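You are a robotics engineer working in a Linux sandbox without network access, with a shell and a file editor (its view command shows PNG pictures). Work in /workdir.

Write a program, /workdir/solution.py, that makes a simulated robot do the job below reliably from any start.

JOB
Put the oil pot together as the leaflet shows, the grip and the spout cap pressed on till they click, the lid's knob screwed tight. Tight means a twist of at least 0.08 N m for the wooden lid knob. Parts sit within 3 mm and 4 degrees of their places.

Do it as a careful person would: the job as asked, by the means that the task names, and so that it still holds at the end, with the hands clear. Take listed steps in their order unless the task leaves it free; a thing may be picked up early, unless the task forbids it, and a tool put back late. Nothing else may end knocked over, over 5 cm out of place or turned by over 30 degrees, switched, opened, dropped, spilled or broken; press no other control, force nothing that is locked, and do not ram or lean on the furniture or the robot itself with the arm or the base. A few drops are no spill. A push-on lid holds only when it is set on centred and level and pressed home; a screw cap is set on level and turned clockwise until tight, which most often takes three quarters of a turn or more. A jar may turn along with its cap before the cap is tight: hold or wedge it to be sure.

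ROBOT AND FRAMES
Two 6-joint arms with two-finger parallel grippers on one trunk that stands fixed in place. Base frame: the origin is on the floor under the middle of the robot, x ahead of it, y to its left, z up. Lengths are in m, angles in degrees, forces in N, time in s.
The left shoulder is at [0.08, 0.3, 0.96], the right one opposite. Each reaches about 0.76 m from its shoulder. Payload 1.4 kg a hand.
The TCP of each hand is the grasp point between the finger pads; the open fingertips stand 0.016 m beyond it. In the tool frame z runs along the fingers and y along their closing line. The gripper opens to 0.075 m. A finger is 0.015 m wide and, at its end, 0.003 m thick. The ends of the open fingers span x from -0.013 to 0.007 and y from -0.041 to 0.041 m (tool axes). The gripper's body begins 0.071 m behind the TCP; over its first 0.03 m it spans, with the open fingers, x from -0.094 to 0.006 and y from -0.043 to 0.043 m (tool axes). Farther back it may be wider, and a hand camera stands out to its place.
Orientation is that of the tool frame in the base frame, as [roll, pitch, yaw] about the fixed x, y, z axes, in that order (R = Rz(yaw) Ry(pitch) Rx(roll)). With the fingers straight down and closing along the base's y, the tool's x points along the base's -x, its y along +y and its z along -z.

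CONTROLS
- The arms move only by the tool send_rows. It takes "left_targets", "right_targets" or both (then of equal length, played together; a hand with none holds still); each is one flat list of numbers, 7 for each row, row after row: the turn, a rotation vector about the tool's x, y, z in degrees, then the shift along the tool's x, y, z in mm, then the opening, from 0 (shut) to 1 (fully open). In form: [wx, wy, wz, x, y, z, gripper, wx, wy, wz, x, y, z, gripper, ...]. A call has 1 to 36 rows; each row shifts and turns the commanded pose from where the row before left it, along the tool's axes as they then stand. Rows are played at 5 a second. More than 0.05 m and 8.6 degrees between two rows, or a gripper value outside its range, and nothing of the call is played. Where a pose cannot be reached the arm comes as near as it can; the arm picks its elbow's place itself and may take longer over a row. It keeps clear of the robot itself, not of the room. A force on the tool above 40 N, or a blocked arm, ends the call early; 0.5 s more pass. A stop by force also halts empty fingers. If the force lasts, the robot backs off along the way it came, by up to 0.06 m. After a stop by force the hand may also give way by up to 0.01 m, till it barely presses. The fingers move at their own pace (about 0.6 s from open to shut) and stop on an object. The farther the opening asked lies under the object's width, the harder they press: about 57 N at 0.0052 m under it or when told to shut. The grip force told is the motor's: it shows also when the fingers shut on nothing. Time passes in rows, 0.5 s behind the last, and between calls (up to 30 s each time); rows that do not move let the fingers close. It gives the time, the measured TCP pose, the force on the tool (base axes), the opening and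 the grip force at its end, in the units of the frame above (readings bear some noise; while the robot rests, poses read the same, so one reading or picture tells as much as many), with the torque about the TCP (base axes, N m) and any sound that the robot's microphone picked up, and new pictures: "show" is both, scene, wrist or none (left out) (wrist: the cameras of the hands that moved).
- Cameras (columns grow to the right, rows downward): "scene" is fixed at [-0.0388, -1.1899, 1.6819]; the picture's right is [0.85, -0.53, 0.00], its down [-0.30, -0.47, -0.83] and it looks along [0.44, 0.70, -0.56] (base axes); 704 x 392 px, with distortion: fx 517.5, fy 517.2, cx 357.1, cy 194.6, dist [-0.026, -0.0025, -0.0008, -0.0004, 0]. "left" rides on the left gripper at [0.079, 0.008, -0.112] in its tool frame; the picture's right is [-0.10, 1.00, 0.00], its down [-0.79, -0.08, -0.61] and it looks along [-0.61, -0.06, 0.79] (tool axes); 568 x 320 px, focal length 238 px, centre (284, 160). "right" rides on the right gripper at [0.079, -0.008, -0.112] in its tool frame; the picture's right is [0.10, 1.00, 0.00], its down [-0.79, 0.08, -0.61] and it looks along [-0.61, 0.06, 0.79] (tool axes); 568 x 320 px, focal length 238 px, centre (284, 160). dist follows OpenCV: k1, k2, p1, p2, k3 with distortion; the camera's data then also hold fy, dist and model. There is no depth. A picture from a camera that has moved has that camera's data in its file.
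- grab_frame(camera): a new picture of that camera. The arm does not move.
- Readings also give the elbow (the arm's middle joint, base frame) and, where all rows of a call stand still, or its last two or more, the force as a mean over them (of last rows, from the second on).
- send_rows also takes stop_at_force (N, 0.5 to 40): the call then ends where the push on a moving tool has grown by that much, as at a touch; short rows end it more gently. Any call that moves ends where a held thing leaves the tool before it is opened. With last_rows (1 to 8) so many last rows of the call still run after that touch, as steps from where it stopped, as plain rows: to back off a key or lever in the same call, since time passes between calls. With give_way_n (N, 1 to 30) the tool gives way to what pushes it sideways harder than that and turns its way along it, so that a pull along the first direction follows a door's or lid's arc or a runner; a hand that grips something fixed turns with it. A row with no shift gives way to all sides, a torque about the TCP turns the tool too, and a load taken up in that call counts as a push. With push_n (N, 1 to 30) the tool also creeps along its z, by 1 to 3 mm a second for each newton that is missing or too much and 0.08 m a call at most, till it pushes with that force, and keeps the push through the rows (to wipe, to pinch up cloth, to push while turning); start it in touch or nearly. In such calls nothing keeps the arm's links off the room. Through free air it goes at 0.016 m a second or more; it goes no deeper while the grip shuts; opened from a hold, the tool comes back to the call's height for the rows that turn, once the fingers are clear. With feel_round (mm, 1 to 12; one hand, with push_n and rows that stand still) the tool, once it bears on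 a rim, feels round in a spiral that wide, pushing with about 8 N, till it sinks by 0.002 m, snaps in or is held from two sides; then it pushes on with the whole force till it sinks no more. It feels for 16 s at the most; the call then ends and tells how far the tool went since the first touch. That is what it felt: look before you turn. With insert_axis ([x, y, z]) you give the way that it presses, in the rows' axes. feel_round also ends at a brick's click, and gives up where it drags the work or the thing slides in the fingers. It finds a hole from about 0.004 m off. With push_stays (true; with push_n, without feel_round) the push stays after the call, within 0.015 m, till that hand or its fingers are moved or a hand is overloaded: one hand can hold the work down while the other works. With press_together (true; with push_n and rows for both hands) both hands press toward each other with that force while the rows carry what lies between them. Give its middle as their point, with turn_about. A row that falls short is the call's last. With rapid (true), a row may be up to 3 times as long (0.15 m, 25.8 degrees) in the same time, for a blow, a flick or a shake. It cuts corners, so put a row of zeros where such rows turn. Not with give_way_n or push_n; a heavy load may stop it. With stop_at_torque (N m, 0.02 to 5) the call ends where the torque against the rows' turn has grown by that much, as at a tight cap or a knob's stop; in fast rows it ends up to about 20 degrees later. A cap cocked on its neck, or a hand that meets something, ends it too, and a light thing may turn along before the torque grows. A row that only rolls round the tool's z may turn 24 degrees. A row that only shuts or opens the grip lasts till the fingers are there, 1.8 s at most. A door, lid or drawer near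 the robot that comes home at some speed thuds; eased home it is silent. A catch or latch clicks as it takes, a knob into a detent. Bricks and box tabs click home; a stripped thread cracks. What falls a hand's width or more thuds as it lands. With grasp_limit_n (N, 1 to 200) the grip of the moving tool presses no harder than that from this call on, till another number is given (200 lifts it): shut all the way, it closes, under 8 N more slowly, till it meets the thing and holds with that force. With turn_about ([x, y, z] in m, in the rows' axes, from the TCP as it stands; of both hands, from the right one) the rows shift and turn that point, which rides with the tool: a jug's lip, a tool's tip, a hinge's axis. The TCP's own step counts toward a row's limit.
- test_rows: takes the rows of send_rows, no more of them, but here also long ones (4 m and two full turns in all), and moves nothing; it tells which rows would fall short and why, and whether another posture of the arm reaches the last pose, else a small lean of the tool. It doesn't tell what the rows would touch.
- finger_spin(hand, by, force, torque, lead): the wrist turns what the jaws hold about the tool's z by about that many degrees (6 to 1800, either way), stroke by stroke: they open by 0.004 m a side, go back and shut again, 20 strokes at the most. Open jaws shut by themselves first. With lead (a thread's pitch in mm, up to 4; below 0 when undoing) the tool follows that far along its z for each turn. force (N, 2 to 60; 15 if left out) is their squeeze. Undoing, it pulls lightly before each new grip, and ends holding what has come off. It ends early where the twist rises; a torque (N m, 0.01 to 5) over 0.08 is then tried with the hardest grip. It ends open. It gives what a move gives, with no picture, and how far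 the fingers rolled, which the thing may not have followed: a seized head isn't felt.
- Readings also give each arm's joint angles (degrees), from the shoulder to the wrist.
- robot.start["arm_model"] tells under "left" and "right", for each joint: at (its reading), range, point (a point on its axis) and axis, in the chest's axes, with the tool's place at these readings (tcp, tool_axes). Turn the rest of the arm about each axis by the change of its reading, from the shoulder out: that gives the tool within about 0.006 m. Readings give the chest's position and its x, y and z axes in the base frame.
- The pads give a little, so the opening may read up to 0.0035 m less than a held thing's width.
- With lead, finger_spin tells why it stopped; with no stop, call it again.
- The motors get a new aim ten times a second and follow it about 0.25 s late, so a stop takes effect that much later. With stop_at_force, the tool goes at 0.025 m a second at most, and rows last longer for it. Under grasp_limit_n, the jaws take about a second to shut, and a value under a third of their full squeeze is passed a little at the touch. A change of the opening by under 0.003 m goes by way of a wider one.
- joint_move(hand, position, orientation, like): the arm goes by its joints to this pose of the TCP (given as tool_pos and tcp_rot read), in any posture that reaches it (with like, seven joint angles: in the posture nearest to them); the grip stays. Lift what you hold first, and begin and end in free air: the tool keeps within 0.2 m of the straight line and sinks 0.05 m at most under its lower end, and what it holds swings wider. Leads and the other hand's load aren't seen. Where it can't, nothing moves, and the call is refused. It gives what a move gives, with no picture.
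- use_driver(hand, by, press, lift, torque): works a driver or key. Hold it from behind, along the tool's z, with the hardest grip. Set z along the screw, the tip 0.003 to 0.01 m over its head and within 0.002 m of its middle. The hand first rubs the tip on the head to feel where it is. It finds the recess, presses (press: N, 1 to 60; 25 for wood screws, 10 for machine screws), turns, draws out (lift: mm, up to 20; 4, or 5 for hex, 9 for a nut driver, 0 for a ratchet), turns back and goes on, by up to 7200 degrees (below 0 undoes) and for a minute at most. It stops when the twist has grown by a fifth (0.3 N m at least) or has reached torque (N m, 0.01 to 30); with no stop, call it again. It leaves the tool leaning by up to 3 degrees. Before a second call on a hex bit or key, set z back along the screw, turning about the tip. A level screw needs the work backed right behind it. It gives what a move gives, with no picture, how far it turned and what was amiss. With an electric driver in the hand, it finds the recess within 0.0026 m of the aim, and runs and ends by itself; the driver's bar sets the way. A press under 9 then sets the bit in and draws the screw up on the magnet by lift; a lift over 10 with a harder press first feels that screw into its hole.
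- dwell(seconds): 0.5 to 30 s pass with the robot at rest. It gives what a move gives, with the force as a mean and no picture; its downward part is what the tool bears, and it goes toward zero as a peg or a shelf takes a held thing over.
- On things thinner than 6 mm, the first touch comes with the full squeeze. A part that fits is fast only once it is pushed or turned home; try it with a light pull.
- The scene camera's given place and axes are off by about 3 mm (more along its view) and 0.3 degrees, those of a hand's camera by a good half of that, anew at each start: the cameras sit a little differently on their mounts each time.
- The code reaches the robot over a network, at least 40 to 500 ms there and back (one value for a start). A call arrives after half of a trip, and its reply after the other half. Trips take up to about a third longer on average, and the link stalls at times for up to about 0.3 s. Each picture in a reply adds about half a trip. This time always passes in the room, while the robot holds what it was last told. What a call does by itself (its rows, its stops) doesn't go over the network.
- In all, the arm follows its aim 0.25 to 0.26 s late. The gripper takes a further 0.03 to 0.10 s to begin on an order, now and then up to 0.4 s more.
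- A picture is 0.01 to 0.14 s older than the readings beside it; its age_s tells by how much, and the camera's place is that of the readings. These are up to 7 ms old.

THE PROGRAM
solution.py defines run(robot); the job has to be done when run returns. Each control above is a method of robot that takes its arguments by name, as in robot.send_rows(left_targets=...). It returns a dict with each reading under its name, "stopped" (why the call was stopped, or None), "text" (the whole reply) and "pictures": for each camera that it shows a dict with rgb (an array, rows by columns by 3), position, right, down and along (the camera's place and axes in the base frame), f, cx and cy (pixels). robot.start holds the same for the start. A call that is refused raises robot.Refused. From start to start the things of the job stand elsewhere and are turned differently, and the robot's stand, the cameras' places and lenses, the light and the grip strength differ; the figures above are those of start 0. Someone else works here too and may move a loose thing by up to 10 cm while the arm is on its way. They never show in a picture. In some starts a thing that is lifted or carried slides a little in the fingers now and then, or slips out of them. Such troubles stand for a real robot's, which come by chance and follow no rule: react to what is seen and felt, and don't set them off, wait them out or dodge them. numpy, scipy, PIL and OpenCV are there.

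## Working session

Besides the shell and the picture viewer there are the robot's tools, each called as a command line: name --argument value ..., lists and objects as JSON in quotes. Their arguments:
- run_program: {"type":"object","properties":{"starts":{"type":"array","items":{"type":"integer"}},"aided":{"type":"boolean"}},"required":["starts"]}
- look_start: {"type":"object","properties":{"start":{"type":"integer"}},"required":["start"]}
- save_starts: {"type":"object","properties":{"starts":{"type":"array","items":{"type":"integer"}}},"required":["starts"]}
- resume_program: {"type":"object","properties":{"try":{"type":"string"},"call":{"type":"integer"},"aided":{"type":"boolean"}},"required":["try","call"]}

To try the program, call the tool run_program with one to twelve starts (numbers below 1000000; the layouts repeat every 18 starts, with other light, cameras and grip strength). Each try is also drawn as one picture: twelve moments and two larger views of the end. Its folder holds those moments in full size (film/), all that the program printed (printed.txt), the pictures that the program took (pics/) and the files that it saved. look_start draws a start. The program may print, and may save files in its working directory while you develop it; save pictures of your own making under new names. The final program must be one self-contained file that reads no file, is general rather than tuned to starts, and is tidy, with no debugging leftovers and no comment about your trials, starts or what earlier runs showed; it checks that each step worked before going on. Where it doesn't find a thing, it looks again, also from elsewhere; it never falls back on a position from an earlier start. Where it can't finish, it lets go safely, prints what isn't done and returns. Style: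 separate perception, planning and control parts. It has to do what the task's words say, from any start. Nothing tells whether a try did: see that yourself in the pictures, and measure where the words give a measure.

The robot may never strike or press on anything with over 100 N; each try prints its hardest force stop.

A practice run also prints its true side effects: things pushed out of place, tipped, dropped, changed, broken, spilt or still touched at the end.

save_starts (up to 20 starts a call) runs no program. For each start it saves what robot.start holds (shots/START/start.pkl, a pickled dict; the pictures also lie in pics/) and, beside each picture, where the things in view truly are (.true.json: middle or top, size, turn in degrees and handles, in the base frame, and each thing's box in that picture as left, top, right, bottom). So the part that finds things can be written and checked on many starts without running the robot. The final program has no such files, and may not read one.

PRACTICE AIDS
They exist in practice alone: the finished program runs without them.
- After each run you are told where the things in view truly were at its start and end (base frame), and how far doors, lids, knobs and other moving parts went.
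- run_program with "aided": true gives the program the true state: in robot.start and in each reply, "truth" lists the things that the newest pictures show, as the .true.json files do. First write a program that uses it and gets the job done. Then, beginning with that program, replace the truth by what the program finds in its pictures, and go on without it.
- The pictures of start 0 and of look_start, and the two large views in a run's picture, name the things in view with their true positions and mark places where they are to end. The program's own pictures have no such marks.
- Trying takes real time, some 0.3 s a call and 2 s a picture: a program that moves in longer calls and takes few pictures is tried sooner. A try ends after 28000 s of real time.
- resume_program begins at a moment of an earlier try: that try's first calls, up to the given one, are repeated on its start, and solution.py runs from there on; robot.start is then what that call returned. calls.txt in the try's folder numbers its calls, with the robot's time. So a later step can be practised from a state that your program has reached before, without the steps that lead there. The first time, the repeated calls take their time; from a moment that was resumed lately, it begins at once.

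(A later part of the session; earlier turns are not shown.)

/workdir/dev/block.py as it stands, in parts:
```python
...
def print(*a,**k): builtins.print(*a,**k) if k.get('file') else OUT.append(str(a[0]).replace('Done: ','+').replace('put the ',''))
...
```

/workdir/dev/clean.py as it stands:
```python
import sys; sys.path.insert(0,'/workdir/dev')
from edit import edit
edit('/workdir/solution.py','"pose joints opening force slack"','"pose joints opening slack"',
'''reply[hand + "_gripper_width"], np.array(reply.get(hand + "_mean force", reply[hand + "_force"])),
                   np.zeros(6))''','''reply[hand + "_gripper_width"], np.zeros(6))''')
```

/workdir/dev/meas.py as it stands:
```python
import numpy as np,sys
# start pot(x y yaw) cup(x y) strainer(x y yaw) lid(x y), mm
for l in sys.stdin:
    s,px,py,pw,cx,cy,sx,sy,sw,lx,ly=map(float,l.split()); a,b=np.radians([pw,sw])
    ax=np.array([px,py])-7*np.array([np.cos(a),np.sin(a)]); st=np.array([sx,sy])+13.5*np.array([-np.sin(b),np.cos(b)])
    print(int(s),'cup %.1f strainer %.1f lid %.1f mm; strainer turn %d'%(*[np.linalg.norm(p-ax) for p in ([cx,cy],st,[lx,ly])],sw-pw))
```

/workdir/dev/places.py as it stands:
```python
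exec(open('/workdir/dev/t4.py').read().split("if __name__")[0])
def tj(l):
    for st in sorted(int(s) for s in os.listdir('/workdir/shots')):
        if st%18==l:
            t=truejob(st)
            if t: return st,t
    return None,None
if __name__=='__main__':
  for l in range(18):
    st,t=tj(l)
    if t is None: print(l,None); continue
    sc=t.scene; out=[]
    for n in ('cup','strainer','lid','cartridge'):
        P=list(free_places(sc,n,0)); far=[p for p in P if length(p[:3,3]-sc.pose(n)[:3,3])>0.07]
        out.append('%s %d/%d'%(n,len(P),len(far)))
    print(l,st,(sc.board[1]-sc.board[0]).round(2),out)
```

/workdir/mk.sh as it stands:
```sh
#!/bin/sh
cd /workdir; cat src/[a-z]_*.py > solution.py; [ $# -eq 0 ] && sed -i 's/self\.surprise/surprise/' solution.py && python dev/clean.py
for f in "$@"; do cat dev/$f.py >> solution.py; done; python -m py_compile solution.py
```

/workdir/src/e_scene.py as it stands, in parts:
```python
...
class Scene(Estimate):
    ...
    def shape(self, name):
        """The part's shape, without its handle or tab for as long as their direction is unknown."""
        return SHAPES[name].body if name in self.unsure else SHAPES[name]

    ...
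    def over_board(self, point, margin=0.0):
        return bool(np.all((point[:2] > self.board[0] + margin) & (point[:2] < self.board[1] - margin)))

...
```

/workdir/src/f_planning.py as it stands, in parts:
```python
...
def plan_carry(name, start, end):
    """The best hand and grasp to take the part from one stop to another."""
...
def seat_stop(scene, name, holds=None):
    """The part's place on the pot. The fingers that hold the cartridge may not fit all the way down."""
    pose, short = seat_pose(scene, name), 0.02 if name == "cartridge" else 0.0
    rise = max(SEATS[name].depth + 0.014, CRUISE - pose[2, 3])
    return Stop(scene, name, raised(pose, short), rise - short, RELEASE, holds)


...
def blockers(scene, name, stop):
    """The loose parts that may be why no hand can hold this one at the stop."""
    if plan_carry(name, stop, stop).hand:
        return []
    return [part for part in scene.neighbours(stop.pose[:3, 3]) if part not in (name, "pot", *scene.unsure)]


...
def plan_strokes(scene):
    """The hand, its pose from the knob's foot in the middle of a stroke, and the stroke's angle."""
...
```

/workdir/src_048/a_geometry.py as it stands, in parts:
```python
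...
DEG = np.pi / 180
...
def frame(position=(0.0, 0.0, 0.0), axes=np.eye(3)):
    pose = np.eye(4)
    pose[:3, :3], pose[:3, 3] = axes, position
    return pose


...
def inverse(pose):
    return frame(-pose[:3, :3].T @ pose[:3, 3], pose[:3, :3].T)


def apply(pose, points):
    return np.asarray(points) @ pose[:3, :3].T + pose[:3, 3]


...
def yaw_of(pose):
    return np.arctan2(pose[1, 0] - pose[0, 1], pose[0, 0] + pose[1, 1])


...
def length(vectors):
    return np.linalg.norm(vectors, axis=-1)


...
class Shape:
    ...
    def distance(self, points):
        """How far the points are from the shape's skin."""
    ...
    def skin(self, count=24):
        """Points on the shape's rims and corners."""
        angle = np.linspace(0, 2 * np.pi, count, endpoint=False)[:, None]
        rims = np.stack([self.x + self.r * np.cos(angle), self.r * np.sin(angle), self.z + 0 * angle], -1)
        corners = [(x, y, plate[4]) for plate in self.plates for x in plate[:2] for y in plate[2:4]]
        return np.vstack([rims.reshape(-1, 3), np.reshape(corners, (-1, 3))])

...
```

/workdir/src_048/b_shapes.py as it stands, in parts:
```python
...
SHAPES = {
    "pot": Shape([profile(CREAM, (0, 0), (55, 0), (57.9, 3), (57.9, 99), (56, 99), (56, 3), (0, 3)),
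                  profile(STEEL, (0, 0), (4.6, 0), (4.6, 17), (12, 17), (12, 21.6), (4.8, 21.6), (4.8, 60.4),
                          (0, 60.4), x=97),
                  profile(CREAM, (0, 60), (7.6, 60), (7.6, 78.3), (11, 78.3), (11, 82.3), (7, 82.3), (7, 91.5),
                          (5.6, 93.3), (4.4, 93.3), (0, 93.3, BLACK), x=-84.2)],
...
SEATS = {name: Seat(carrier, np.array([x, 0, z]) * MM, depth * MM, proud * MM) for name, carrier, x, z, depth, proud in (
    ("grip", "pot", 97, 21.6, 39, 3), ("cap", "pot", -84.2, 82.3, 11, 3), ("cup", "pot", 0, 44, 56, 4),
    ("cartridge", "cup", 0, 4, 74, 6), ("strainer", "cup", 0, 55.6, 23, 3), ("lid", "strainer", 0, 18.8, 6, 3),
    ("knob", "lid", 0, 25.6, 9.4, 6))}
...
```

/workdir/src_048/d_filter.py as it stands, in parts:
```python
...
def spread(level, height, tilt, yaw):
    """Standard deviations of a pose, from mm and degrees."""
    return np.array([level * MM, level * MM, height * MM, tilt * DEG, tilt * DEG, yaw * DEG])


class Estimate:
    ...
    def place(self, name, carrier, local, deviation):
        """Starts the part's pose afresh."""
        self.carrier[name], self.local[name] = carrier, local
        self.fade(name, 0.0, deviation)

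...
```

```bash
cd /workdir && export OMP_NUM_THREADS=1 && cat > dev/potmc.py <<'E'
exec(open('/workdir/dev/places.py').read().split("if __name__=='__main__':\n  for")[0])
import time
for seed in range(int(sys.argv[1]),int(sys.argv[2])):
    rng=np.random.default_rng(seed); st,t=tj(seed%18); sc=t.scene; L=sc.local
    for k in range(5000):
        a=rng.uniform(0,2*np.pi); d=rng.uniform(.03,.1)*np.array([np.cos(a),np.sin(a)])
        P=L['pot'].copy(); P[:2,3]+=d
        if not sc.over_board(P[:3,3],.03): continue
        sk=apply(P,SHAPES['pot'].skin(48))
        if min(SHAPES[n].distance(apply(inverse(L[n]),sk)).min() for n in L if n!='pot')>.006 and all(length((P-L[n])[:2,3])>.058+SHAPES[n].radius for n in L if n!='pot'): break
    L['pot']=P; out=[]; t0=time.time()
    for n in SEATS:
        e=seat_stop(sc,n); c=plan_carry(n,e,e); out.append('%s %s'%(n[:4],'%.1f'%c.cost if c.hand else 'NONE'+str(blockers(sc,n,e))))
        sc.place(n,SEATS[n].carrier,frame(SEATS[n].foot),spread(1,1,1,1))
    h=plan_strokes(sc); out.append('screw %s'%(h[0] and round(h[2]/DEG) or 'NONE'))
    print(seed,(P[:2,3]*1000).round(),round(yaw_of(P)/DEG),'far edge %.0f'%(sc.board[1,0]*1000),' '.join(out),flush=True)
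E
(timeout 200 python dev/potmc.py 0 72 > /tmp/pm1.txt 2>&1 &); timeout 200 python dev/potmc.py 72 144 > /tmp/pm2.txt 2>&1; cat /tmp/pm?.txt | wc -l; grep -h "NONE\|Error" /tmp/pm?.txt
```

```text
143
46 [569.   5.] 100 far edge 630 grip 0.6 cap 2.6 cup 2.5 cart 3.4 stra NONE[] lid 1.3 knob 1.2 screw 96
53 [505. -96.] -3 far edge 580 grip NONE[] cap 1.7 cup 1.4 cart 0.4 stra 1.5 lid 0.3 knob 0.3 screw 120
64 [598. -42.] 100 far edge 630 grip 1.2 cap 2.7 cup 2.7 cart 4.3 stra NONE[] lid 1.6 knob 1.3 screw 96
82 [599.  29.] 100 far edge 630 grip 2.0 cap 3.3 cup 2.7 cart 4.4 stra NONE[] lid 1.6 knob 1.5 screw 84
110 [487. -27.] -19 far edge 530 grip NONE[] cap 1.7 cup 1.5 cart 0.6 stra 0.6 lid 0.4 knob 0.4 screw 120
```

```bash
cd /workdir && ./mk.sh && diff solution.py solution_048.py | head -150; cp solution.py solution_051.py; rm -rf src_051; cp -r src src_051; md5sum solution.py; tail -4 solution.py; pgrep -fa "dev/" 
```

```text
868d867
< ELBOW_ROOM = 0.07  # what stands nearer to a part than this may be in a hand's way
925,932c924,927
<     def neighbours(self, spot):
<         """The parts that stand on the worktop near the spot, nearest first."""
<         gaps = {part: length(self.middle(part) - spot) - SHAPES[part].extent for part in self.local}
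<         return sorted((part for part in gaps if self.carrier[part] is None and gaps[part] < ELBOW_ROOM), key=gaps.get)
< 
<     def lost(self):
<         """The parts that have left the fingers and have not been found again."""
<         return [name for name in self.dropped if name not in self.local]
---
>     def neighbours(self, name):
>         """The parts that stand on the worktop near the part, itself included."""
>         return [part for part in self.local
>                 if self.carrier[part] is None and length(self.middle(part) - self.middle(name)) < SHAPES[part].extent + 0.07]
1404c1399,1400
<         self.headroom = max((SHAPES[name].height for name in scene.lost()), default=0.0)  # they may lie on anything
---
>         lost = scene.dropped.keys() - scene.local.keys()  # these may lie on top of anything
>         self.headroom = max((SHAPES[name].height for name in lost), default=0.0)
1550,1551c1546,1547
<     """Poses spread over the board in which the part, at this tilt, is clear of the others; narrowly if room is scarce."""
<     skin, margin = SHAPES[name].skin(), min(SHAPES[name].radius + 0.03, 0.06)
---
>     """Poses on the board in which the part, at this tilt, is clear of the others."""
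>     shape, margin = SHAPES[name], min(SHAPES[name].radius + 0.03, 0.06)
1553,1563c1549,1554
<     grid = [np.arange(low + margin, high - margin, 0.02) for low, high in scene.board.T]
< 
<     def crowding(pose):
<         return max([0] + [1 - other.distance(apply(to_other @ pose, skin)).min() / 0.03 for other, to_other in others])
< 
<     for heading in np.arange(0, 360, 30 if name == "strainer" or tilt else 360) * DEG:
<         way, places = resting(name, tilt, heading) @ TAB_UPHILL, []
<         for pose in sorted((shifted(way, spot) for spot in itertools.product(*grid, [BOARD_TOP])), key=crowding):
<             if all(length((pose - place)[:3, 3]) > 0.058 for place in places) and crowding(pose) <= 0.5 * (len(places) < 3):
<                 places.append(pose)
<         yield from places
---
>     headings = np.arange(0, 360, 30 if name == "strainer" or tilt else 360) * DEG
>     grid = [np.arange(low + margin, high - margin, 0.06) for low, high in scene.board.T]
>     for x, y, heading in itertools.product(*grid, headings):
>         pose = shifted(resting(name, tilt, heading) @ TAB_UPHILL, (x, y, BOARD_TOP))
>         if all(other.distance(apply(to_other @ pose, shape.skin())).min() > 0.03 for other, to_other in others):
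>             yield pose
1638,1644d1628
< def blockers(scene, name, stop):
<     """The loose parts that may be why no hand can hold this one at the stop."""
<     if plan_carry(name, stop, stop).hand:
<         return []
<     return [part for part in scene.neighbours(stop.pose[:3, 3]) if part not in (name, "pot", *scene.unsure)]
< 
< 
1646,1650c1630
<     """Which part to take, at which stop and how.
< 
<     That is the wanted part, to go on straight or by way of the board; failing that, one that is in its way.
<     """
<     end = next_stop(scene, name)
---
>     """Where and how to take the part: so that it can go straight on, or else by way of the board."""
1653c1633
<         carry = plan_carry(name, start, end)
---
>         carry = plan_carry(name, start, next_stop(scene, name))
1656,1662c1636,1637
<             return name, start, carry
<     for part in blockers(scene, name, start) + blockers(scene, name, end):
<         stop = taking_stop(scene, part, PINCHES[part].play)
<         clearing = plan_carry(part, stop, stop)
<         if clearing.hand and list(free_places(scene, part, 0)):
<             return part, stop, clearing
<     return name, start, carry
---
>             break
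>     return start, carry
1675,1682c1650,1651
< def plan_aside(scene, name, wanted=None):
<     """The nearest place out of the wanted part's way where the held one can be set down, leaning if need be; or None."""
<     busy = [scene.pose(wanted), seat_pose(scene, wanted)] if wanted else []
< 
<     def cost(pose):
<         overlaps = [max(SHAPES[name].extent + ELBOW_ROOM - length((pose - other)[:2, 3]), 0) for other in busy]
<         return length(pose[:3, 3] - scene.middle(name)) + 20 * sum(overlaps)
< 
---
> def plan_aside(scene, name):
>     """The nearest place on the board where the held part can be set down, leaning if it has to; or None."""
1684c1653
<         for pose in sorted(free_places(scene, name, tilt), key=cost):
---
>         for pose in sorted(free_places(scene, name, tilt), key=lambda pose: length(pose[:3, 3] - scene.middle(name))):
2072c2041
<         for part in self.scene.neighbours(self.scene.middle(name)):
---
>         for part in self.scene.neighbours(name):
2134c2103
<             for part in self.scene.neighbours(self.scene.middle(name)):
---
>             for part in self.scene.neighbours(name):
2168c2137,2138
<     def take(self, name, stop, carry):
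---
>     def take(self, name):
>         stop, carry = plan_taking(self.scene, name)
2204,2209d2173
<     def empty_hands(self, wanted=None):
<         """Sets aside whatever is held other than the wanted part."""
<         for name in map(self.scene.held_by, HANDS):
<             if name and name != wanted:
<                 self.put_down(name, plan_aside(self.scene, name, wanted))
< 
2380,2382c2344,2345
<         for part in dict.fromkeys(["pot", *scene.lost(), name]):
<             self.lookout.locate_around(part)
<         self.empty_hands(name)
---
>         self.lookout.locate_around("pot")
>         self.lookout.locate_around(name)
2389,2391c2352
<             self.take(*plan_taking(scene, name))
<             if scene.carrier[name] not in HANDS:  # another part has to be set aside first
<                 return False
---
>             self.take(name)
2423c2384,2387
<         self.empty_hands()
---
>         for hand in HANDS:
>             name = self.scene.held_by(hand)
>             if name:
>                 self.put_down(name)
5c969fb38d45dd0d75261871c649a094  solution.py


def run(robot):
    Job(robot).run()
444 bash /dev/fd/3
18973 bash /dev/fd/3
18974 bash /dev/fd/3
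```

run_program --starts '[297,299,300,301,302,303,304,305,306,307,311,316]'

```text
start 297: the program ran to its end; ended at 982 s after 466 calls; force stops 0; side effects: none; picture: runs/051_start297/film.png
truly, at the start (base frame, m): oil pot middle [0.401, 0.04, 0.838], turned -90.0 degrees; filter cup middle [0.418, 0.23, 0.827], turned 76.0 degrees; charcoal cartridge middle [0.442, -0.234, 0.809], turned 150.0 degrees; mesh strainer middle [0.283, -0.193, 0.8], turned -27.0 degrees; oil pot lid middle [0.317, 0.431, 0.805], turned -144.0 degrees; wooden lid knob middle [0.289, -0.342, 0.801], turned -149.0 degrees; wooden grip middle [0.464, -0.104, 0.821], turned -151.0 degrees; spout cap middle [0.285, 0.031, 0.797], turned 129.0 degrees; chilli middle [0.545, -0.25, 0.813], turned -96.0 degrees; chilli middle [0.585, -0.25, 0.812], turned -82.0 degrees; wooden board middle [0.65, -0.245, 0.791], turned 0.0 degrees; garlic bulb middle [0.65, -0.2, 0.828], turned -90.0 degrees; green prep board middle [0.371, 0.048, 0.784], turned -90.0 degrees; ginger root middle [0.74, -0.245, 0.816], turned -70.0 degrees; white bowl with a dark rim middle [0.58, 0.3, 0.81], turned -90.0 degrees; oil pot leaflet middle [0.615, 0.045, 0.9], turned -90.0 degrees
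truly, at the end (base frame, m): oil pot middle [0.401, 0.041, 0.838], turned -91.0 degrees; filter cup middle [0.399, 0.049, 0.871], turned 51.0 degrees; mesh strainer middle [0.387, 0.048, 0.9], turned -92.0 degrees; oil pot lid middle [0.401, 0.048, 0.924], turned 138.0 degrees; wooden lid knob middle [0.401, 0.048, 0.945], turned -71.0 degrees; wooden grip middle [0.399, -0.049, 0.843], turned -159.0 degrees; chilli middle [0.545, -0.25, 0.813], turned -96.0 degrees; chilli middle [0.585, -0.25, 0.812], turned -82.0 degrees; right knob of the stove middle [0.525, 0.65, 0.832], turned to 0.0 degrees (shut 0.0, open 160.0); green prep board middle [0.371, 0.048, 0.784], turned -90.0 degrees; wooden board middle [0.65, -0.245, 0.791], turned 0.0 degrees; garlic bulb middle [0.65, -0.2, 0.828], turned -90.0 degrees; saucepan middle [0.652, 0.526, 0.967], turned -125.0 degrees
truly, parts that move: right knob of the stove turns from 0 (shut) to 160 (open) degrees: 0 at the start, 0 to 0 on the way, 0 at the end; top drawer slides from 0 (shut) to 475 (open) mm: 0 at the start, 0 to 0 on the way, 0 at the end; second drawer slides from 0 (shut) to 475 (open) mm: 0 at the start, 0 to 0 on the way, 0 at the end; dry goods cupboard door turns from 0 (shut) to 108 (open) degrees: 0 at the start, 0 to 0 on the way, 0 at the end
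Done: find the parts.
Done: put the grip on.
Done: put the cap on.
Done: put the cup on.
Done: put the cartridge on.
Done: put the strainer on.
Done: put the lid on.
Done: put the knob on.
Done: screw the knob tight.
Done: set the strainer and the lid straight.
The oil pot is put together.

start 299: the program ran to its end; ended at 1212 s after 561 calls; force stops 0; side effects: none; picture: runs/051_start299/film.png
truly, at the start (base frame, m): oil pot middle [0.55, -0.007, 0.838], turned -90.0 degrees; filter cup middle [0.559, 0.195, 0.827], turned -90.0 degrees; charcoal cartridge middle [0.429, -0.212, 0.809], turned 175.0 degrees; mesh strainer middle [0.549, -0.205, 0.8], turned -90.0 degrees; oil pot lid middle [0.465, 0.392, 0.805], turned -68.0 degrees; wooden lid knob middle [0.568, -0.422, 0.795], turned 153.0 degrees; wooden grip middle [0.436, 0.057, 0.821], turned 72.0 degrees; spout cap middle [0.396, -0.002, 0.789], turned -60.0 degrees; chilli middle [0.695, -0.3, 0.813], turned -96.0 degrees; green prep board middle [0.52, 0.0, 0.784], turned -90.0 degrees; chilli middle [0.735, -0.3, 0.812], turned -82.0 degrees; garlic bulb middle [0.8, -0.25, 0.828], turned -90.0 degrees; wooden board middle [0.8, -0.295, 0.791], turned 0.0 degrees; dry goods cupboard door middle [0.419, -0.246, 0.448], turned to 0.0 degrees (shut 0.0, open 108.0)
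truly, at the end (base frame, m): oil pot middle [0.551, -0.007, 0.838], turned -90.0 degrees; filter cup middle [0.551, 0.002, 0.871], turned -121.0 degrees; mesh strainer middle [0.539, 0.001, 0.9], turned -90.0 degrees; oil pot lid middle [0.552, 0.0, 0.924], turned -119.0 degrees; wooden lid knob middle [0.552, 0.0, 0.945], turned -113.0 degrees; wooden grip middle [0.551, -0.097, 0.843], turned 42.0 degrees; spout cap middle [0.551, 0.084, 0.879], turned -50.0 degrees
truly, parts that move: dry goods cupboard door turns from 0 (shut) to 108 (open) degrees: 0 at the start, 0 to 0 on the way, 0 at the end; right knob of the stove turns from 0 (shut) to 160 (open) degrees: 0 at the start, 0 to 0 on the way, 0 at the end; top drawer slides from 0 (shut) to 475 (open) mm: 0 at the start, 0 to 0 on the way, 0 at the end; second drawer slides from 0 (shut) to 475 (open) mm: 0 at the start, 0 to 0 on the way, 0 at the end; third drawer slides from 0 (shut) to 475 (open) mm: 0 at the start, 0 to 0 on the way, 0 at the end; right pan cupboard door turns from 0 (shut) to 108 (open) degrees: 0 at the start, 0 to 0 on the way, 0 at the end
Done: find the parts.
Done: put the grip on.
Done: put the cap on.
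Done: put the cup on.
Setback: stopped in row 9 (right hand): the held thing left the tool; the commanded pose is now the measured one.
Done: put the cartridge on.
Done: put the strainer on.
Done: put the lid on.
Done: put the knob on.
Done: screw the knob tight.
Done: set the strainer and the lid straight.
The oil pot is put together.

start 300: the program ran to its end; ended at 1160 s after 525 calls; force stops 0; side effects: none; picture: runs/051_start300/film.png
truly, at the start (base frame, m): oil pot middle [0.5, -0.107, 0.838], turned -90.0 degrees; filter cup middle [0.51, 0.095, 0.827], turned -90.0 degrees; charcoal cartridge middle [0.526, -0.468, 0.809], turned 108.0 degrees; mesh strainer middle [0.481, -0.321, 0.8], turned 19.0 degrees; oil pot lid middle [0.39, 0.267, 0.805], turned 63.0 degrees; wooden lid knob middle [0.393, -0.485, 0.801], turned -4.0 degrees; wooden grip middle [0.411, 0.158, 0.821], turned 51.0 degrees; spout cap middle [0.414, 0.097, 0.797], turned -32.0 degrees; right knob of the stove middle [0.625, 0.5, 0.832], turned to 0.0 degrees (shut 0.0, open 160.0)
truly, at the end (base frame, m): oil pot middle [0.501, -0.107, 0.838], turned -91.0 degrees; filter cup middle [0.502, -0.101, 0.871], turned -93.0 degrees; mesh strainer middle [0.487, -0.101, 0.9], turned -91.0 degrees; oil pot lid middle [0.501, -0.1, 0.924], turned 32.0 degrees; wooden lid knob middle [0.501, -0.1, 0.945], turned 11.0 degrees; wooden grip middle [0.5, -0.197, 0.843], turned 20.0 degrees; spout cap middle [0.502, -0.016, 0.879], turned -68.0 degrees; right knob of the stove middle [0.625, 0.5, 0.832], turned to 0.0 degrees (shut 0.0, open 160.0); green prep board middle [0.47, -0.1, 0.784], turned -90.0 degrees; chilli middle [0.645, -0.4, 0.813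], turned -96.0 degrees; chilli middle [0.685, -0.4, 0.812], turned -82.0 degrees
truly, parts that move: right knob of the stove turns from 0 (shut) to 160 (open) degrees: 0 at the start, 0 to 0 on the way, 0 at the end; top drawer slides from 0 (shut) to 475 (open) mm: 0 at the start, 0 to 0 on the way, 0 at the end; second drawer slides from 0 (shut) to 475 (open) mm: 0 at the start, 0 to 0 on the way, 0 at the end; third drawer slides from 0 (shut) to 475 (open) mm: 0 at the start, 0 to 0 on the way, 0 at the end; dry goods cupboard door turns from 0 (shut) to 108 (open) degrees: 0 at the start, 0 to 0 on the way, 0 at the end; right pan cupboard door turns from 0 (shut) to 108 (open) degrees: 0 at the start, 0 to 0 on the way, 0 at the end
Done: find the parts.
Done: put the grip on.
Done: put the cap on.
Done: put the cup on.
Done: put the cartridge on.
Done: put the strainer on.
Done: put the lid on.
Setback: the knob is not where it was.
Done: put the knob on.
Done: screw the knob tight.
Done: set the strainer and the lid straight.
The oil pot is put together.

start 301: the program ran to its end; ended at 1122 s after 613 calls; force stops 0; side effects: none; picture: runs/051_start301/film.png
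truly, at the start (base frame, m): oil pot middle [0.55, -0.057, 0.838], turned -90.0 degrees; filter cup middle [0.548, 0.149, 0.827], turned 86.0 degrees; charcoal cartridge middle [0.56, -0.409, 0.809], turned -81.0 degrees; mesh strainer middle [0.547, -0.255, 0.8], turned -90.0 degrees; oil pot lid middle [0.442, 0.338, 0.805], turned 79.0 degrees; wooden lid knob middle [0.445, -0.271, 0.801], turned -107.0 degrees; wooden grip middle [0.442, -0.026, 0.821], turned -27.0 degrees; spout cap middle [0.447, 0.036, 0.797], turned -74.0 degrees; green prep board middle [0.52, -0.05, 0.784], turned -90.0 degrees
truly, at the end (base frame, m): oil pot middle [0.55, -0.057, 0.838], turned -90.0 degrees; filter cup middle [0.548, -0.048, 0.871], turned 66.0 degrees; mesh strainer middle [0.536, -0.05, 0.9], turned -88.0 degrees; oil pot lid middle [0.55, -0.05, 0.924], turned 18.0 degrees; wooden lid knob middle [0.55, -0.05, 0.945], turned -89.0 degrees; wooden grip middle [0.55, -0.147, 0.843], turned -21.0 degrees; spout cap middle [0.549, 0.034, 0.879], turned -8.0 degrees
truly, parts that move: right knob of the stove turns from 0 (shut) to 160 (open) degrees: 0 at the start, 0 to 0 on the way, 0 at the end; top drawer slides from 0 (shut) to 475 (open) mm: 0 at the start, 0 to 0 on the way, 0 at the end; second drawer slides from 0 (shut) to 475 (open) mm: 0 at the start, 0 to 0 on the way, 0 at the end; third drawer slides from 0 (shut) to 475 (open) mm: 0 at the start, 0 to 0 on the way, 0 at the end; dry goods cupboard door turns from 0 (shut) to 108 (open) degrees: 0 at the start, 0 to 0 on the way, 0 at the end; right pan cupboard door turns from 0 (shut) to 108 (open) degrees: 0 at the start, 0 to 0 on the way, 0 at the end
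Done: find the parts.
Done: put the grip on.
Setback: the cap is not where it was.
Done: put the cap on.
Done: put the cup on.
Done: put the cartridge on.
Done: put the strainer on.
Done: put the lid on.
Done: put the knob on.
Done: screw the knob tight.
Done: set the strainer and the lid straight.
The oil pot is put together.

start 302: the program ran to its end; ended at 1088 s after 610 calls; force stops 0; side effects: none; picture: runs/051_start302/film.png
truly, at the start (base frame, m): oil pot middle [0.503, 0.005, 0.838], turned -90.0 degrees; filter cup middle [0.512, 0.207, 0.827], turned -90.0 degrees; charcoal cartridge middle [0.395, -0.04, 0.809], turned 4.0 degrees; mesh strainer middle [0.498, -0.189, 0.8], turned 5.0 degrees; oil pot lid middle [0.471, 0.386, 0.805], turned 158.0 degrees; wooden lid knob middle [0.379, -0.19, 0.801], turned -168.0 degrees; wooden grip middle [0.422, 0.175, 0.821], turned -172.0 degrees; spout cap middle [0.398, -0.259, 0.797], turned 171.0 degrees; chilli middle [0.645, -0.3, 0.813], turned -96.0 degrees; chilli middle [0.685, -0.3, 0.812], turned -82.0 degrees; green prep board middle [0.473, 0.012, 0.784], turned -90.0 degrees; garlic bulb middle [0.75, -0.25, 0.828], turned -90.0 degrees; wooden board middle [0.75, -0.295, 0.791], turned 0.0 degrees; oil pot leaflet middle [0.715, -0.005, 0.9], turned -90.0 degrees; white bowl with a dark rim middle [0.68, 0.25, 0.81], turned -90.0 degrees; dry goods cupboard door middle [0.369, -0.246, 0.448], turned to 0.0 degrees (shut 0.0, open 108.0)
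truly, at the end (base frame, m): oil pot middle [0.502, 0.005, 0.838], turned -92.0 degrees; filter cup middle [0.503, 0.012, 0.871], turned -128.0 degrees; mesh strainer middle [0.488, 0.012, 0.9], turned -91.0 degrees; oil pot lid middle [0.503, 0.011, 0.924], turned 96.0 degrees; wooden lid knob middle [0.503, 0.011, 0.945], turned -157.0 degrees; wooden grip middle [0.499, -0.085, 0.843], turned 162.0 degrees; spout cap middle [0.504, 0.096, 0.879], turned -147.0 degrees; chilli middle [0.645, -0.3, 0.813], turned -96.0 degrees; right knob of the stove middle [0.625, 0.6, 0.832], turned to 0.0 degrees (shut 0.0, open 160.0); chilli middle [0.685, -0.3, 0.812], turned -82.0 degrees
truly, parts that move: dry goods cupboard door turns from 0 (shut) to 108 (open) degrees: 0 at the start, 0 to 0 on the way, 0 at the end; right knob of the stove turns from 0 (shut) to 160 (open) degrees: 0 at the start, 0 to 0 on the way, 0 at the end; top drawer slides from 0 (shut) to 475 (open) mm: 0 at the start, 0 to 0 on the way, 0 at the end; second drawer slides from 0 (shut) to 475 (open) mm: 0 at the start, 0 to 0 on the way, 0 at the end; third drawer slides from 0 (shut) to 475 (open) mm: 0 at the start, 0 to 0 on the way, 0 at the end
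Done: find the parts.
Done: put the grip on.
Done: put the cap on.
Done: put the cup on.
Done: put the cartridge on.
Done: put the strainer on.
Done: put the lid on.
Done: put the knob on.
Done: screw the knob tight.
Done: set the strainer and the lid straight.
The oil pot is put together.

start 303: the program ran to its end; ended at 970 s after 528 calls; force stops 0; side effects: none; picture: runs/051_start303/film.png
truly, at the start (base frame, m): oil pot middle [0.493, -0.058, 0.838], turned -89.0 degrees; filter cup middle [0.499, 0.144, 0.827], turned -89.0 degrees; charcoal cartridge middle [0.466, -0.436, 0.809], turned -127.0 degrees; mesh strainer middle [0.518, -0.295, 0.8], turned -170.0 degrees; oil pot lid middle [0.484, 0.298, 0.805], turned -103.0 degrees; wooden lid knob middle [0.388, -0.248, 0.801], turned 149.0 degrees; wooden grip middle [0.357, 0.237, 0.821], turned -56.0 degrees; spout cap middle [0.377, -0.062, 0.797], turned -48.0 degrees; green prep board middle [0.463, -0.052, 0.784], turned -89.0 degrees
truly, at the end (base frame, m): oil pot middle [0.494, -0.058, 0.838], turned -89.0 degrees; filter cup middle [0.495, -0.051, 0.871], turned -122.0 degrees; mesh strainer middle [0.481, -0.051, 0.9], turned -88.0 degrees; oil pot lid middle [0.494, -0.052, 0.924], turned -154.0 degrees; wooden lid knob middle [0.494, -0.052, 0.945], turned 158.0 degrees; wooden grip middle [0.495, -0.148, 0.843], turned -98.0 degrees; spout cap middle [0.492, 0.033, 0.879], turned -13.0 degrees; chilli middle [0.645, -0.35, 0.813], turned -96.0 degrees; right knob of the stove middle [0.625, 0.55, 0.832], turned to 0.0 degrees (shut 0.0, open 160.0); green prep board middle [0.463, -0.052, 0.784], turned -89.0 degrees; chilli middle [0.685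, -0.35, 0.812], turned -82.0 degrees
truly, parts that move: right knob of the stove turns from 0 (shut) to 160 (open) degrees: 0 at the start, 0 to 0 on the way, 0 at the end; top drawer slides from 0 (shut) to 475 (open) mm: 0 at the start, 0 to 0 on the way, 0 at the end; second drawer slides from 0 (shut) to 475 (open) mm: 0 at the start, 0 to 0 on the way, 0 at the end; third drawer slides from 0 (shut) to 475 (open) mm: 0 at the start, 0 to 0 on the way, 0 at the end; dry goods cupboard door turns from 0 (shut) to 108 (open) degrees: 0 at the start, 0 to 0 on the way, 0 at the end
Done: find the parts.
Done: put the grip on.
Done: put the cap on.
Done: put the cup on.
Done: put the cartridge on.
Done: put the strainer on.
Done: put the lid on.
Done: put the knob on.
Done: screw the knob tight.
Done: set the strainer and the lid straight.
The oil pot is put together.

start 304: the program ran to its end; ended at 1107 s after 584 calls; force stops 0; side effects: none; picture: runs/051_start304/film.png
truly, at the start (base frame, m): oil pot middle [0.541, 0.034, 0.838], turned -85.0 degrees; filter cup middle [0.397, 0.166, 0.827], turned -4.0 degrees; charcoal cartridge middle [0.368, -0.319, 0.809], turned 173.0 degrees; mesh strainer middle [0.498, -0.217, 0.8], turned -90.0 degrees; oil pot lid middle [0.427, 0.322, 0.805], turned -90.0 degrees; wooden lid knob middle [0.374, -0.24, 0.801], turned 79.0 degrees; wooden grip middle [0.522, 0.326, 0.821], turned 48.0 degrees; spout cap middle [0.374, -0.031, 0.797], turned 176.0 degrees; chilli middle [0.645, -0.3, 0.813], turned -96.0 degrees; chilli middle [0.685, -0.3, 0.812], turned -82.0 degrees; green prep board middle [0.47, -0.013, 0.784], turned -90.0 degrees; garlic bulb middle [0.75, -0.25,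 0.828], turned -90.0 degrees; wooden board middle [0.75, -0.295, 0.791], turned 0.0 degrees; oil pot leaflet middle [0.715, -0.005, 0.9], turned -90.0 degrees; dry goods cupboard door middle [0.369, -0.246, 0.448], turned to 0.0 degrees (shut 0.0, open 108.0); ginger root middle [0.84, -0.295, 0.816], turned -70.0 degrees
truly, at the end (base frame, m): oil pot middle [0.541, 0.034, 0.838], turned -85.0 degrees; filter cup middle [0.541, 0.042, 0.871], turned 3.0 degrees; mesh strainer middle [0.528, 0.039, 0.9], turned -86.0 degrees; oil pot lid middle [0.54, 0.04, 0.924], turned -153.0 degrees; wooden lid knob middle [0.54, 0.04, 0.945], turned 101.0 degrees; wooden grip middle [0.548, -0.056, 0.843], turned 46.0 degrees; spout cap middle [0.533, 0.124, 0.879], turned -155.0 degrees; chilli middle [0.645, -0.3, 0.813], turned -96.0 degrees; right knob of the stove middle [0.625, 0.6, 0.832], turned to 0.0 degrees (shut 0.0, open 160.0); chilli middle [0.685, -0.3, 0.812], turned -82.0 degrees
truly, parts that move: dry goods cupboard door turns from 0 (shut) to 108 (open) degrees: 0 at the start, 0 to 0 on the way, 0 at the end; right knob of the stove turns from 0 (shut) to 160 (open) degrees: 0 at the start, 0 to 0 on the way, 0 at the end; top drawer slides from 0 (shut) to 475 (open) mm: 0 at the start, 0 to 0 on the way, 0 at the end; second drawer slides from 0 (shut) to 475 (open) mm: 0 at the start, 0 to 0 on the way, 0 at the end; third drawer slides from 0 (shut) to 475 (open) mm: 0 at the start, 0 to 0 on the way, 0 at the end
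Done: find the parts.
Done: put the grip on.
Done: put the cap on.
Done: put the cup on.
Done: put the cartridge on.
Done: put the strainer on.
Setback: the lid is not where it was.
Done: put the lid on.
Done: put the knob on.
Done: screw the knob tight.
Done: set the strainer and the lid straight.
The oil pot is put together.

start 305: the program ran to its end; ended at 1165 s after 501 calls; force stops 0; side effects: none; picture: runs/051_start305/film.png
truly, at the start (base frame, m): oil pot middle [0.432, -0.102, 0.838], turned -3.0 degrees; filter cup middle [0.51, 0.095, 0.827], turned -90.0 degrees; charcoal cartridge middle [0.545, -0.515, 0.806], turned 34.0 degrees; mesh strainer middle [0.516, -0.276, 0.8], turned 16.0 degrees; oil pot lid middle [0.538, 0.252, 0.805], turned 173.0 degrees; wooden lid knob middle [0.395, -0.478, 0.801], turned 8.0 degrees; wooden grip middle [0.365, -0.255, 0.821], turned 113.0 degrees; spout cap middle [0.406, 0.085, 0.797], turned 121.0 degrees; green prep board middle [0.47, -0.1, 0.784], turned -90.0 degrees
truly, at the end (base frame, m): oil pot middle [0.432, -0.102, 0.838], turned -3.0 degrees; filter cup middle [0.425, -0.101, 0.871], turned -124.0 degrees; mesh strainer middle [0.425, -0.114, 0.9], turned -1.0 degrees; oil pot lid middle [0.426, -0.101, 0.924], turned 127.0 degrees; wooden lid knob middle [0.426, -0.101, 0.945], turned 76.0 degrees; wooden grip middle [0.522, -0.106, 0.843], turned 100.0 degrees; spout cap middle [0.341, -0.098, 0.879], turned 64.0 degrees; right knob of the stove middle [0.625, 0.5, 0.832], turned to 0.0 degrees (shut 0.0, open 160.0); green prep board middle [0.47, -0.1, 0.784], turned -90.0 degrees; chilli middle [0.645, -0.4, 0.813], turned -96.0 degrees; chilli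 middle [0.685, -0.4, 0.812], turned -82.0 degrees
truly, parts that move: right knob of the stove turns from 0 (shut) to 160 (open) degrees: 0 at the start, 0 to 0 on the way, 0 at the end; top drawer slides from 0 (shut) to 475 (open) mm: 0 at the start, 0 to 0 on the way, 0 at the end; dry goods cupboard door turns from 0 (shut) to 108 (open) degrees: 0 at the start, 0 to 0 on the way, 0 at the end; second drawer slides from 0 (shut) to 475 (open) mm: 0 at the start, 0 to 0 on the way, 0 at the end; third drawer slides from 0 (shut) to 475 (open) mm: 0 at the start, 0 to 0 on the way, 0 at the end
Done: find the parts.
Done: put the grip on.
Done: put the cap on.
Done: put the cup on.
Done: put the cartridge on.
Done: put the strainer on.
Done: put the lid on.
Setback: the knob is not where it was.
Done: put the knob on.
Done: screw the knob tight.
Done: set the strainer and the lid straight.
The oil pot is put together.

start 306: the program ran to its end; ended at 1294 s after 572 calls; force stops 0; side effects: none; picture: runs/051_start306/film.png
truly, at the start (base frame, m): oil pot middle [0.517, -0.17, 0.838], turned 104.0 degrees; filter cup middle [0.51, 0.045, 0.827], turned -90.0 degrees; charcoal cartridge middle [0.54, -0.544, 0.809], turned 61.0 degrees; mesh strainer middle [0.497, -0.355, 0.8], turned -90.0 degrees; oil pot lid middle [0.407, 0.222, 0.805], turned -147.0 degrees; wooden lid knob middle [0.444, -0.521, 0.801], turned 87.0 degrees; wooden grip middle [0.391, -0.14, 0.821], turned 32.0 degrees; spout cap middle [0.375, -0.345, 0.797], turned -115.0 degrees
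truly, at the end (base frame, m): oil pot middle [0.517, -0.171, 0.838], turned 104.0 degrees; filter cup middle [0.519, -0.179, 0.871], turned -93.0 degrees; mesh strainer middle [0.531, -0.176, 0.9], turned 105.0 degrees; oil pot lid middle [0.518, -0.178, 0.924], turned 157.0 degrees; wooden lid knob middle [0.518, -0.178, 0.945], turned 128.0 degrees; wooden grip middle [0.496, -0.084, 0.843], turned 15.0 degrees; spout cap middle [0.538, -0.26, 0.879], turned -102.0 degrees; green prep board middle [0.47, -0.15, 0.784], turned -90.0 degrees; right knob of the stove middle [0.625, 0.45, 0.832], turned to 0.0 degrees (shut 0.0, open 160.0); chilli middle [0.645, -0.45, 0.813], turned -96.0 degrees
truly, parts that move: right knob of the stove turns from 0 (shut) to 160 (open) degrees: 0 at the start, 0 to 0 on the way, 0 at the end; top drawer slides from 0 (shut) to 475 (open) mm: 0 at the start, 0 to 0 on the way, 0 at the end; second drawer slides from 0 (shut) to 475 (open) mm: 0 at the start, 0 to 0 on the way, 0 at the end; dry goods cupboard door turns from 0 (shut) to 108 (open) degrees: 0 at the start, 0 to 0 on the way, 0 at the end; third drawer slides from 0 (shut) to 475 (open) mm: 0 at the start, 0 to 0 on the way, 0 at the end
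Done: find the parts.
Done: put the grip on.
Done: put the cap on.
Done: put the cup on.
Done: put the cartridge on.
Done: put the strainer on.
Done: put the lid on.
Done: put the knob on.
Done: screw the knob tight.
Done: set the strainer and the lid straight.
The oil pot is put together.

start 307: the program ran to its end; ended at 946 s after 496 calls; force stops 0; side effects: none; picture: runs/051_start307/film.png
truly, at the start (base frame, m): oil pot middle [0.496, 0.007, 0.838], turned -91.0 degrees; filter cup middle [0.508, 0.208, 0.827], turned -91.0 degrees; charcoal cartridge middle [0.411, -0.347, 0.809], turned -106.0 degrees; mesh strainer middle [0.49, -0.191, 0.8], turned -91.0 degrees; oil pot lid middle [0.408, 0.4, 0.805], turned -101.0 degrees; wooden lid knob middle [0.378, -0.249, 0.801], turned 36.0 degrees; wooden grip middle [0.362, 0.077, 0.821], turned 93.0 degrees; spout cap middle [0.393, 0.019, 0.797], turned -51.0 degrees; chilli middle [0.645, -0.3, 0.813], turned -96.0 degrees; chilli middle [0.685, -0.3, 0.812], turned -82.0 degrees; green prep board middle [0.466, 0.014, 0.784], turned -91.0 degrees; garlic bulb middle [0.75, -0.25, 0.828], turned -90.0 degrees; wooden board middle [0.75, -0.295, 0.791], turned 0.0 degrees; oil pot leaflet middle [0.715, -0.005, 0.9], turned -90.0 degrees; dry goods cupboard door middle [0.369, -0.246, 0.448], turned to 0.0 degrees (shut 0.0, open 108.0); ginger root middle [0.84, -0.295, 0.816], turned -70.0 degrees
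truly, at the end (base frame, m): oil pot middle [0.496, 0.006, 0.838], turned -91.0 degrees; filter cup middle [0.496, 0.013, 0.871], turned -115.0 degrees; mesh strainer middle [0.482, 0.013, 0.9], turned -91.0 degrees; oil pot lid middle [0.495, 0.013, 0.924], turned 169.0 degrees; wooden lid knob middle [0.495, 0.013, 0.945], turned 66.0 degrees; wooden grip middle [0.494, -0.084, 0.843], turned 62.0 degrees; chilli middle [0.645, -0.3, 0.813], turned -96.0 degrees; right knob of the stove middle [0.625, 0.6, 0.832], turned to 0.0 degrees (shut 0.0, open 160.0); chilli middle [0.685, -0.3, 0.812], turned -82.0 degrees
truly, parts that move: dry goods cupboard door turns from 0 (shut) to 108 (open) degrees: 0 at the start, 0 to 0 on the way, 0 at the end; right knob of the stove turns from 0 (shut) to 160 (open) degrees: 0 at the start, 0 to 0 on the way, 0 at the end; top drawer slides from 0 (shut) to 475 (open) mm: 0 at the start, 0 to 0 on the way, 0 at the end; second drawer slides from 0 (shut) to 475 (open) mm: 0 at the start, 0 to 0 on the way, 0 at the end; right pan cupboard door turns from 0 (shut) to 108 (open) degrees: 0 at the start, 0 to 0 on the way, 0 at the end
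Done: find the parts.
Done: put the grip on.
Done: put the cap on.
Done: put the cup on.
Done: put the cartridge on.
Done: put the strainer on.
Setback: stopped in row 3 (left hand): the held thing left the tool; the commanded pose is now the measured one.
Done: put the lid on.
Setback: the knob is not where it was.
Done: put the knob on.
Done: screw the knob tight.
Done: set the strainer and the lid straight.
The oil pot is put together.

start 311: the program ran to its end; ended at 1187 s after 534 calls; force stops 0; side effects: none; picture: runs/051_start311/film.png
truly, at the start (base frame, m): oil pot middle [0.446, -0.057, 0.838], turned -89.0 degrees; filter cup middle [0.453, 0.145, 0.827], turned -89.0 degrees; charcoal cartridge middle [0.322, -0.242, 0.809], turned 46.0 degrees; mesh strainer middle [0.446, -0.254, 0.8], turned -178.0 degrees; oil pot lid middle [0.36, 0.309, 0.805], turned 26.0 degrees; wooden lid knob middle [0.429, -0.385, 0.801], turned 19.0 degrees; wooden grip middle [0.312, -0.11, 0.821], turned -82.0 degrees; spout cap middle [0.344, 0.133, 0.797], turned -113.0 degrees; green prep board middle [0.416, -0.05, 0.784], turned -89.0 degrees; white bowl with a dark rim middle [0.63, 0.2, 0.81], turned -90.0 degrees
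truly, at the end (base frame, m): oil pot middle [0.446, -0.057, 0.838], turned -90.0 degrees; filter cup middle [0.447, -0.05, 0.871], turned -99.0 degrees; mesh strainer middle [0.433, -0.051, 0.9], turned -90.0 degrees; oil pot lid middle [0.446, -0.052, 0.924], turned -69.0 degrees; wooden lid knob middle [0.446, -0.052, 0.945], turned 43.0 degrees; wooden grip middle [0.447, -0.147, 0.843], turned -99.0 degrees; spout cap middle [0.445, 0.034, 0.879], turned -76.0 degrees; chilli middle [0.595, -0.35, 0.813], turned -96.0 degrees; right knob of the stove middle [0.575, 0.55, 0.832], turned to 0.0 degrees (shut 0.0, open 160.0); chilli middle [0.635, -0.35, 0.812], turned -82.0 degrees; green prep board middle [0.416, -0.051, 0.784], turned -89.0 degrees; white bowl with a dark rim middle [0.63, 0.2, 0.81], turned -90.0 degrees
truly, parts that move: right knob of the stove turns from 0 (shut) to 160 (open) degrees: 0 at the start, 0 to 0 on the way, 0 at the end; top drawer slides from 0 (shut) to 475 (open) mm: 0 at the start, 0 to 0 on the way, 0 at the end; second drawer slides from 0 (shut) to 475 (open) mm: 0 at the start, 0 to 0 on the way, 0 at the end; dry goods cupboard door turns from 0 (shut) to 108 (open) degrees: 0 at the start, 0 to 0 on the way, 0 at the end
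Done: find the parts.
Done: put the grip on.
Done: put the cap on.
Done: put the cup on.
Done: put the cartridge on.
Done: put the strainer on.
Setback: stopped in row 7 (left hand): the held thing left the tool; the commanded pose is now the measured one.
Done: put the lid on.
Done: put the knob on.
Done: screw the knob tight.
Done: set the strainer and the lid straight.
The oil pot is put together.

start 316: the program ran to its end; ended at 1861 s after 984 calls; force stops 0; side effects: none; picture: runs/051_start316/film.png
truly, at the start (base frame, m): oil pot middle [0.578, -0.061, 0.838], turned 100.0 degrees; filter cup middle [0.541, 0.193, 0.827], turned -174.0 degrees; charcoal cartridge middle [0.437, -0.463, 0.806], turned 19.0 degrees; mesh strainer middle [0.562, -0.397, 0.8], turned 16.0 degrees; oil pot lid middle [0.52, 0.361, 0.804], turned 75.0 degrees; wooden lid knob middle [0.421, -0.215, 0.801], turned 102.0 degrees; wooden grip middle [0.543, -0.241, 0.821], turned -11.0 degrees; spout cap middle [0.391, -0.065, 0.791], turned 90.0 degrees; green prep board middle [0.52, -0.05, 0.784], turned -90.0 degrees
truly, at the end (base frame, m): oil pot middle [0.578, -0.061, 0.838], turned 101.0 degrees; filter cup middle [0.579, -0.069, 0.871], turned 160.0 degrees; mesh strainer middle [0.593, -0.066, 0.9], turned 100.0 degrees; oil pot lid middle [0.578, -0.069, 0.924], turned -11.0 degrees; wooden lid knob middle [0.578, -0.069, 0.945], turned 101.0 degrees; spout cap middle [0.594, -0.151, 0.879], turned 2.0 degrees
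truly, parts that move: right knob of the stove turns from 0 (shut) to 160 (open) degrees: 0 at the start, 0 to 0 on the way, 0 at the end; top drawer slides from 0 (shut) to 475 (open) mm: 0 at the start, 0 to 0 on the way, 0 at the end; dry goods cupboard door turns from 0 (shut) to 108 (open) degrees: 0 at the start, 0 to 0 on the way, 0 at the end; second drawer slides from 0 (shut) to 475 (open) mm: 0 at the start, 0 to 0 on the way, 0 at the end; third drawer slides from 0 (shut) to 475 (open) mm: 0 at the start, 0 to 0 on the way, 0 at the end; right pan cupboard door turns from 0 (shut) to 108 (open) degrees: 0 at the start, 0 to 0 on the way, 0 at the end
Done: find the parts.
Done: put the grip on.
Done: put the cap on.
Done: put the cup on.
Done: put the cartridge on.
Setback: the strainer is not where it was.
Setback: the strainer cannot be made out.
Done: put the strainer on.
Done: put the lid on.
Done: put the knob on.
Done: screw the knob tight.
Done: set the strainer and the lid straight.
The oil pot is put together.
```

```bash
cd /workdir && python dev/meas.py <<'E'
297 401 41 -91 399 49 387 48 -92 401 48
299 551 -7 -90 551 2 539 1 -90 552 0
300 501 -107 -91 502 -101 487 -101 -91 501 -100
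301 550 -57 -90 548 -48 536 -50 -88 550 -50
302 502 5 -92 503 12 488 12 -91 503 11
303 494 -58 -89 495 -51 481 -51 -88 494 -52
304 541 34 -85 541 42 528 39 -86 540 40
305 432 -102 -3 425 -101 425 -114 -1 426 -101
306 517 -171 104 519 -179 531 -176 105 518 -178
307 496 6 -91 496 13 482 13 -91 495 13
311 446 -57 -90 447 -50 433 -51 -90 446 -52
316 578 -61 101 579 -69 593 -66 100 578 -69
E
ls runs/051_start316/film; python - <<'E'
import cv2,numpy as np,glob
ims=[]
for d in sorted(glob.glob('runs/051_start*')):
    im=cv2.imread(d+'/film.png'); h=im.shape[0]; im=im[h-385:h-15,:640].copy(); cv2.putText(im,d[-3:],(8,26),0,.8,(255,255,255),2); ims.append(im)
cv2.imwrite('pics/ends.png',np.vstack([np.hstack(ims[i:i+3]) for i in range(0,12,3)]))
E
ls runs/051_start316/pics/*.png | sed 's/.*\///; s/.png//' | tr '\n' ' '
```

```text
297 cup 2.3 strainer 0.8 lid 0.1 mm; strainer turn -1
299 cup 2.0 strainer 1.8 lid 1.0 mm; strainer turn 0
300 cup 1.3 strainer 1.4 lid 0.1 mm; strainer turn 0
301 cup 2.8 strainer 0.7 lid 0.0 mm; strainer turn 2
302 cup 0.8 strainer 0.8 lid 1.3 mm; strainer turn 1
303 cup 1.1 strainer 0.8 lid 1.0 mm; strainer turn 1
304 cup 1.2 strainer 1.5 lid 1.0 mm; strainer turn -1
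305 cup 0.6 strainer 1.2 lid 1.2 mm; strainer turn 2
306 cup 1.2 strainer 1.9 lid 0.7 mm; strainer turn 1
307 cup 0.1 strainer 0.7 lid 1.1 mm; strainer turn 0
311 cup 1.0 strainer 1.1 lid 2.0 mm; strainer turn 0
316 cup 1.2 strainer 0.6 lid 1.7 mm; strainer turn -1
00_0s.png
01_47s.png
02_100s.png
03_178s.png
04_301s.png
05_453s.png
06_623s.png
07_855s.png
08_1061s.png
09_1305s.png
10_1535s.png
11_1861s.png
000_left 000_right 000_scene 004_scene 006_left 009_left 011_left 016_right 019_right 021_right 027_right 030_right 032_right 045_right 048_right 051_left 055_right 056_left 075_right 076_left 080_right 084_left 087_left 097_left 1006_right 1008_right 100_left 1010_right 1013_left 1017_right 1019_right 1038_right 1040_right 1042_right 1045_left 110_left 114_right 116_right 126_right 128_right 131_left 134_right 135_left 154_right 155_left 159_left 161_left 172_left 174_left 176_right 181_left 182_right 202_left 203_right 207_right 209_right 220_right 223_right 225_left 230_right 231_left 251_right 252_left 256_right 258_right 260_right 262_right 265_right 267_scene 269_left 271_left 273_left 277_right 279_right 281_right 283_right 285_right 288_right 298_right 300_right 303_left 310_right 311_right 312_left 333_right 334_left 338_right 340_right 342_right 346_left 348_left 350_left 360_left 362_left 365_right 369_left 370_right 381_left 382_right 385_right 387_right 397_right 399_right 401_left 408_right 409_left 424_right 425_left 428_right 430_right 444_right 455_right 466_right 476_right 486_right 494_right 503_right 511_right 520_right 529_right 538_right 548_right 556_right 564_right 573_right 580_right 582_right 585_right 588_left 591_right 593_right 615_right 617_right 619_right 622_left 625_right 627_right 650_right 652_right 654_right 657_left 660_right 662_right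 681_right 683_right 685_right 688_left 691_right 693_right 714_right 716_right 718_right 721_left 724_right 726_right 741_right 743_right 745_right 749_left 752_right 754_right 771_right 773_right 775_right 778_left 782_right 784_right 799_right 801_right 803_right 806_left 808_left 824_right 826_right 828_right 831_left 834_right 836_right 858_right 860_right 862_right 866_left 869_right 871_right 898_right 900_right 902_right 905_left 909_right 911_right 935_right 937_right 939_right 942_left 945_right 947_right 968_right 970_right 972_right 975_left 978_right 980_right 
```

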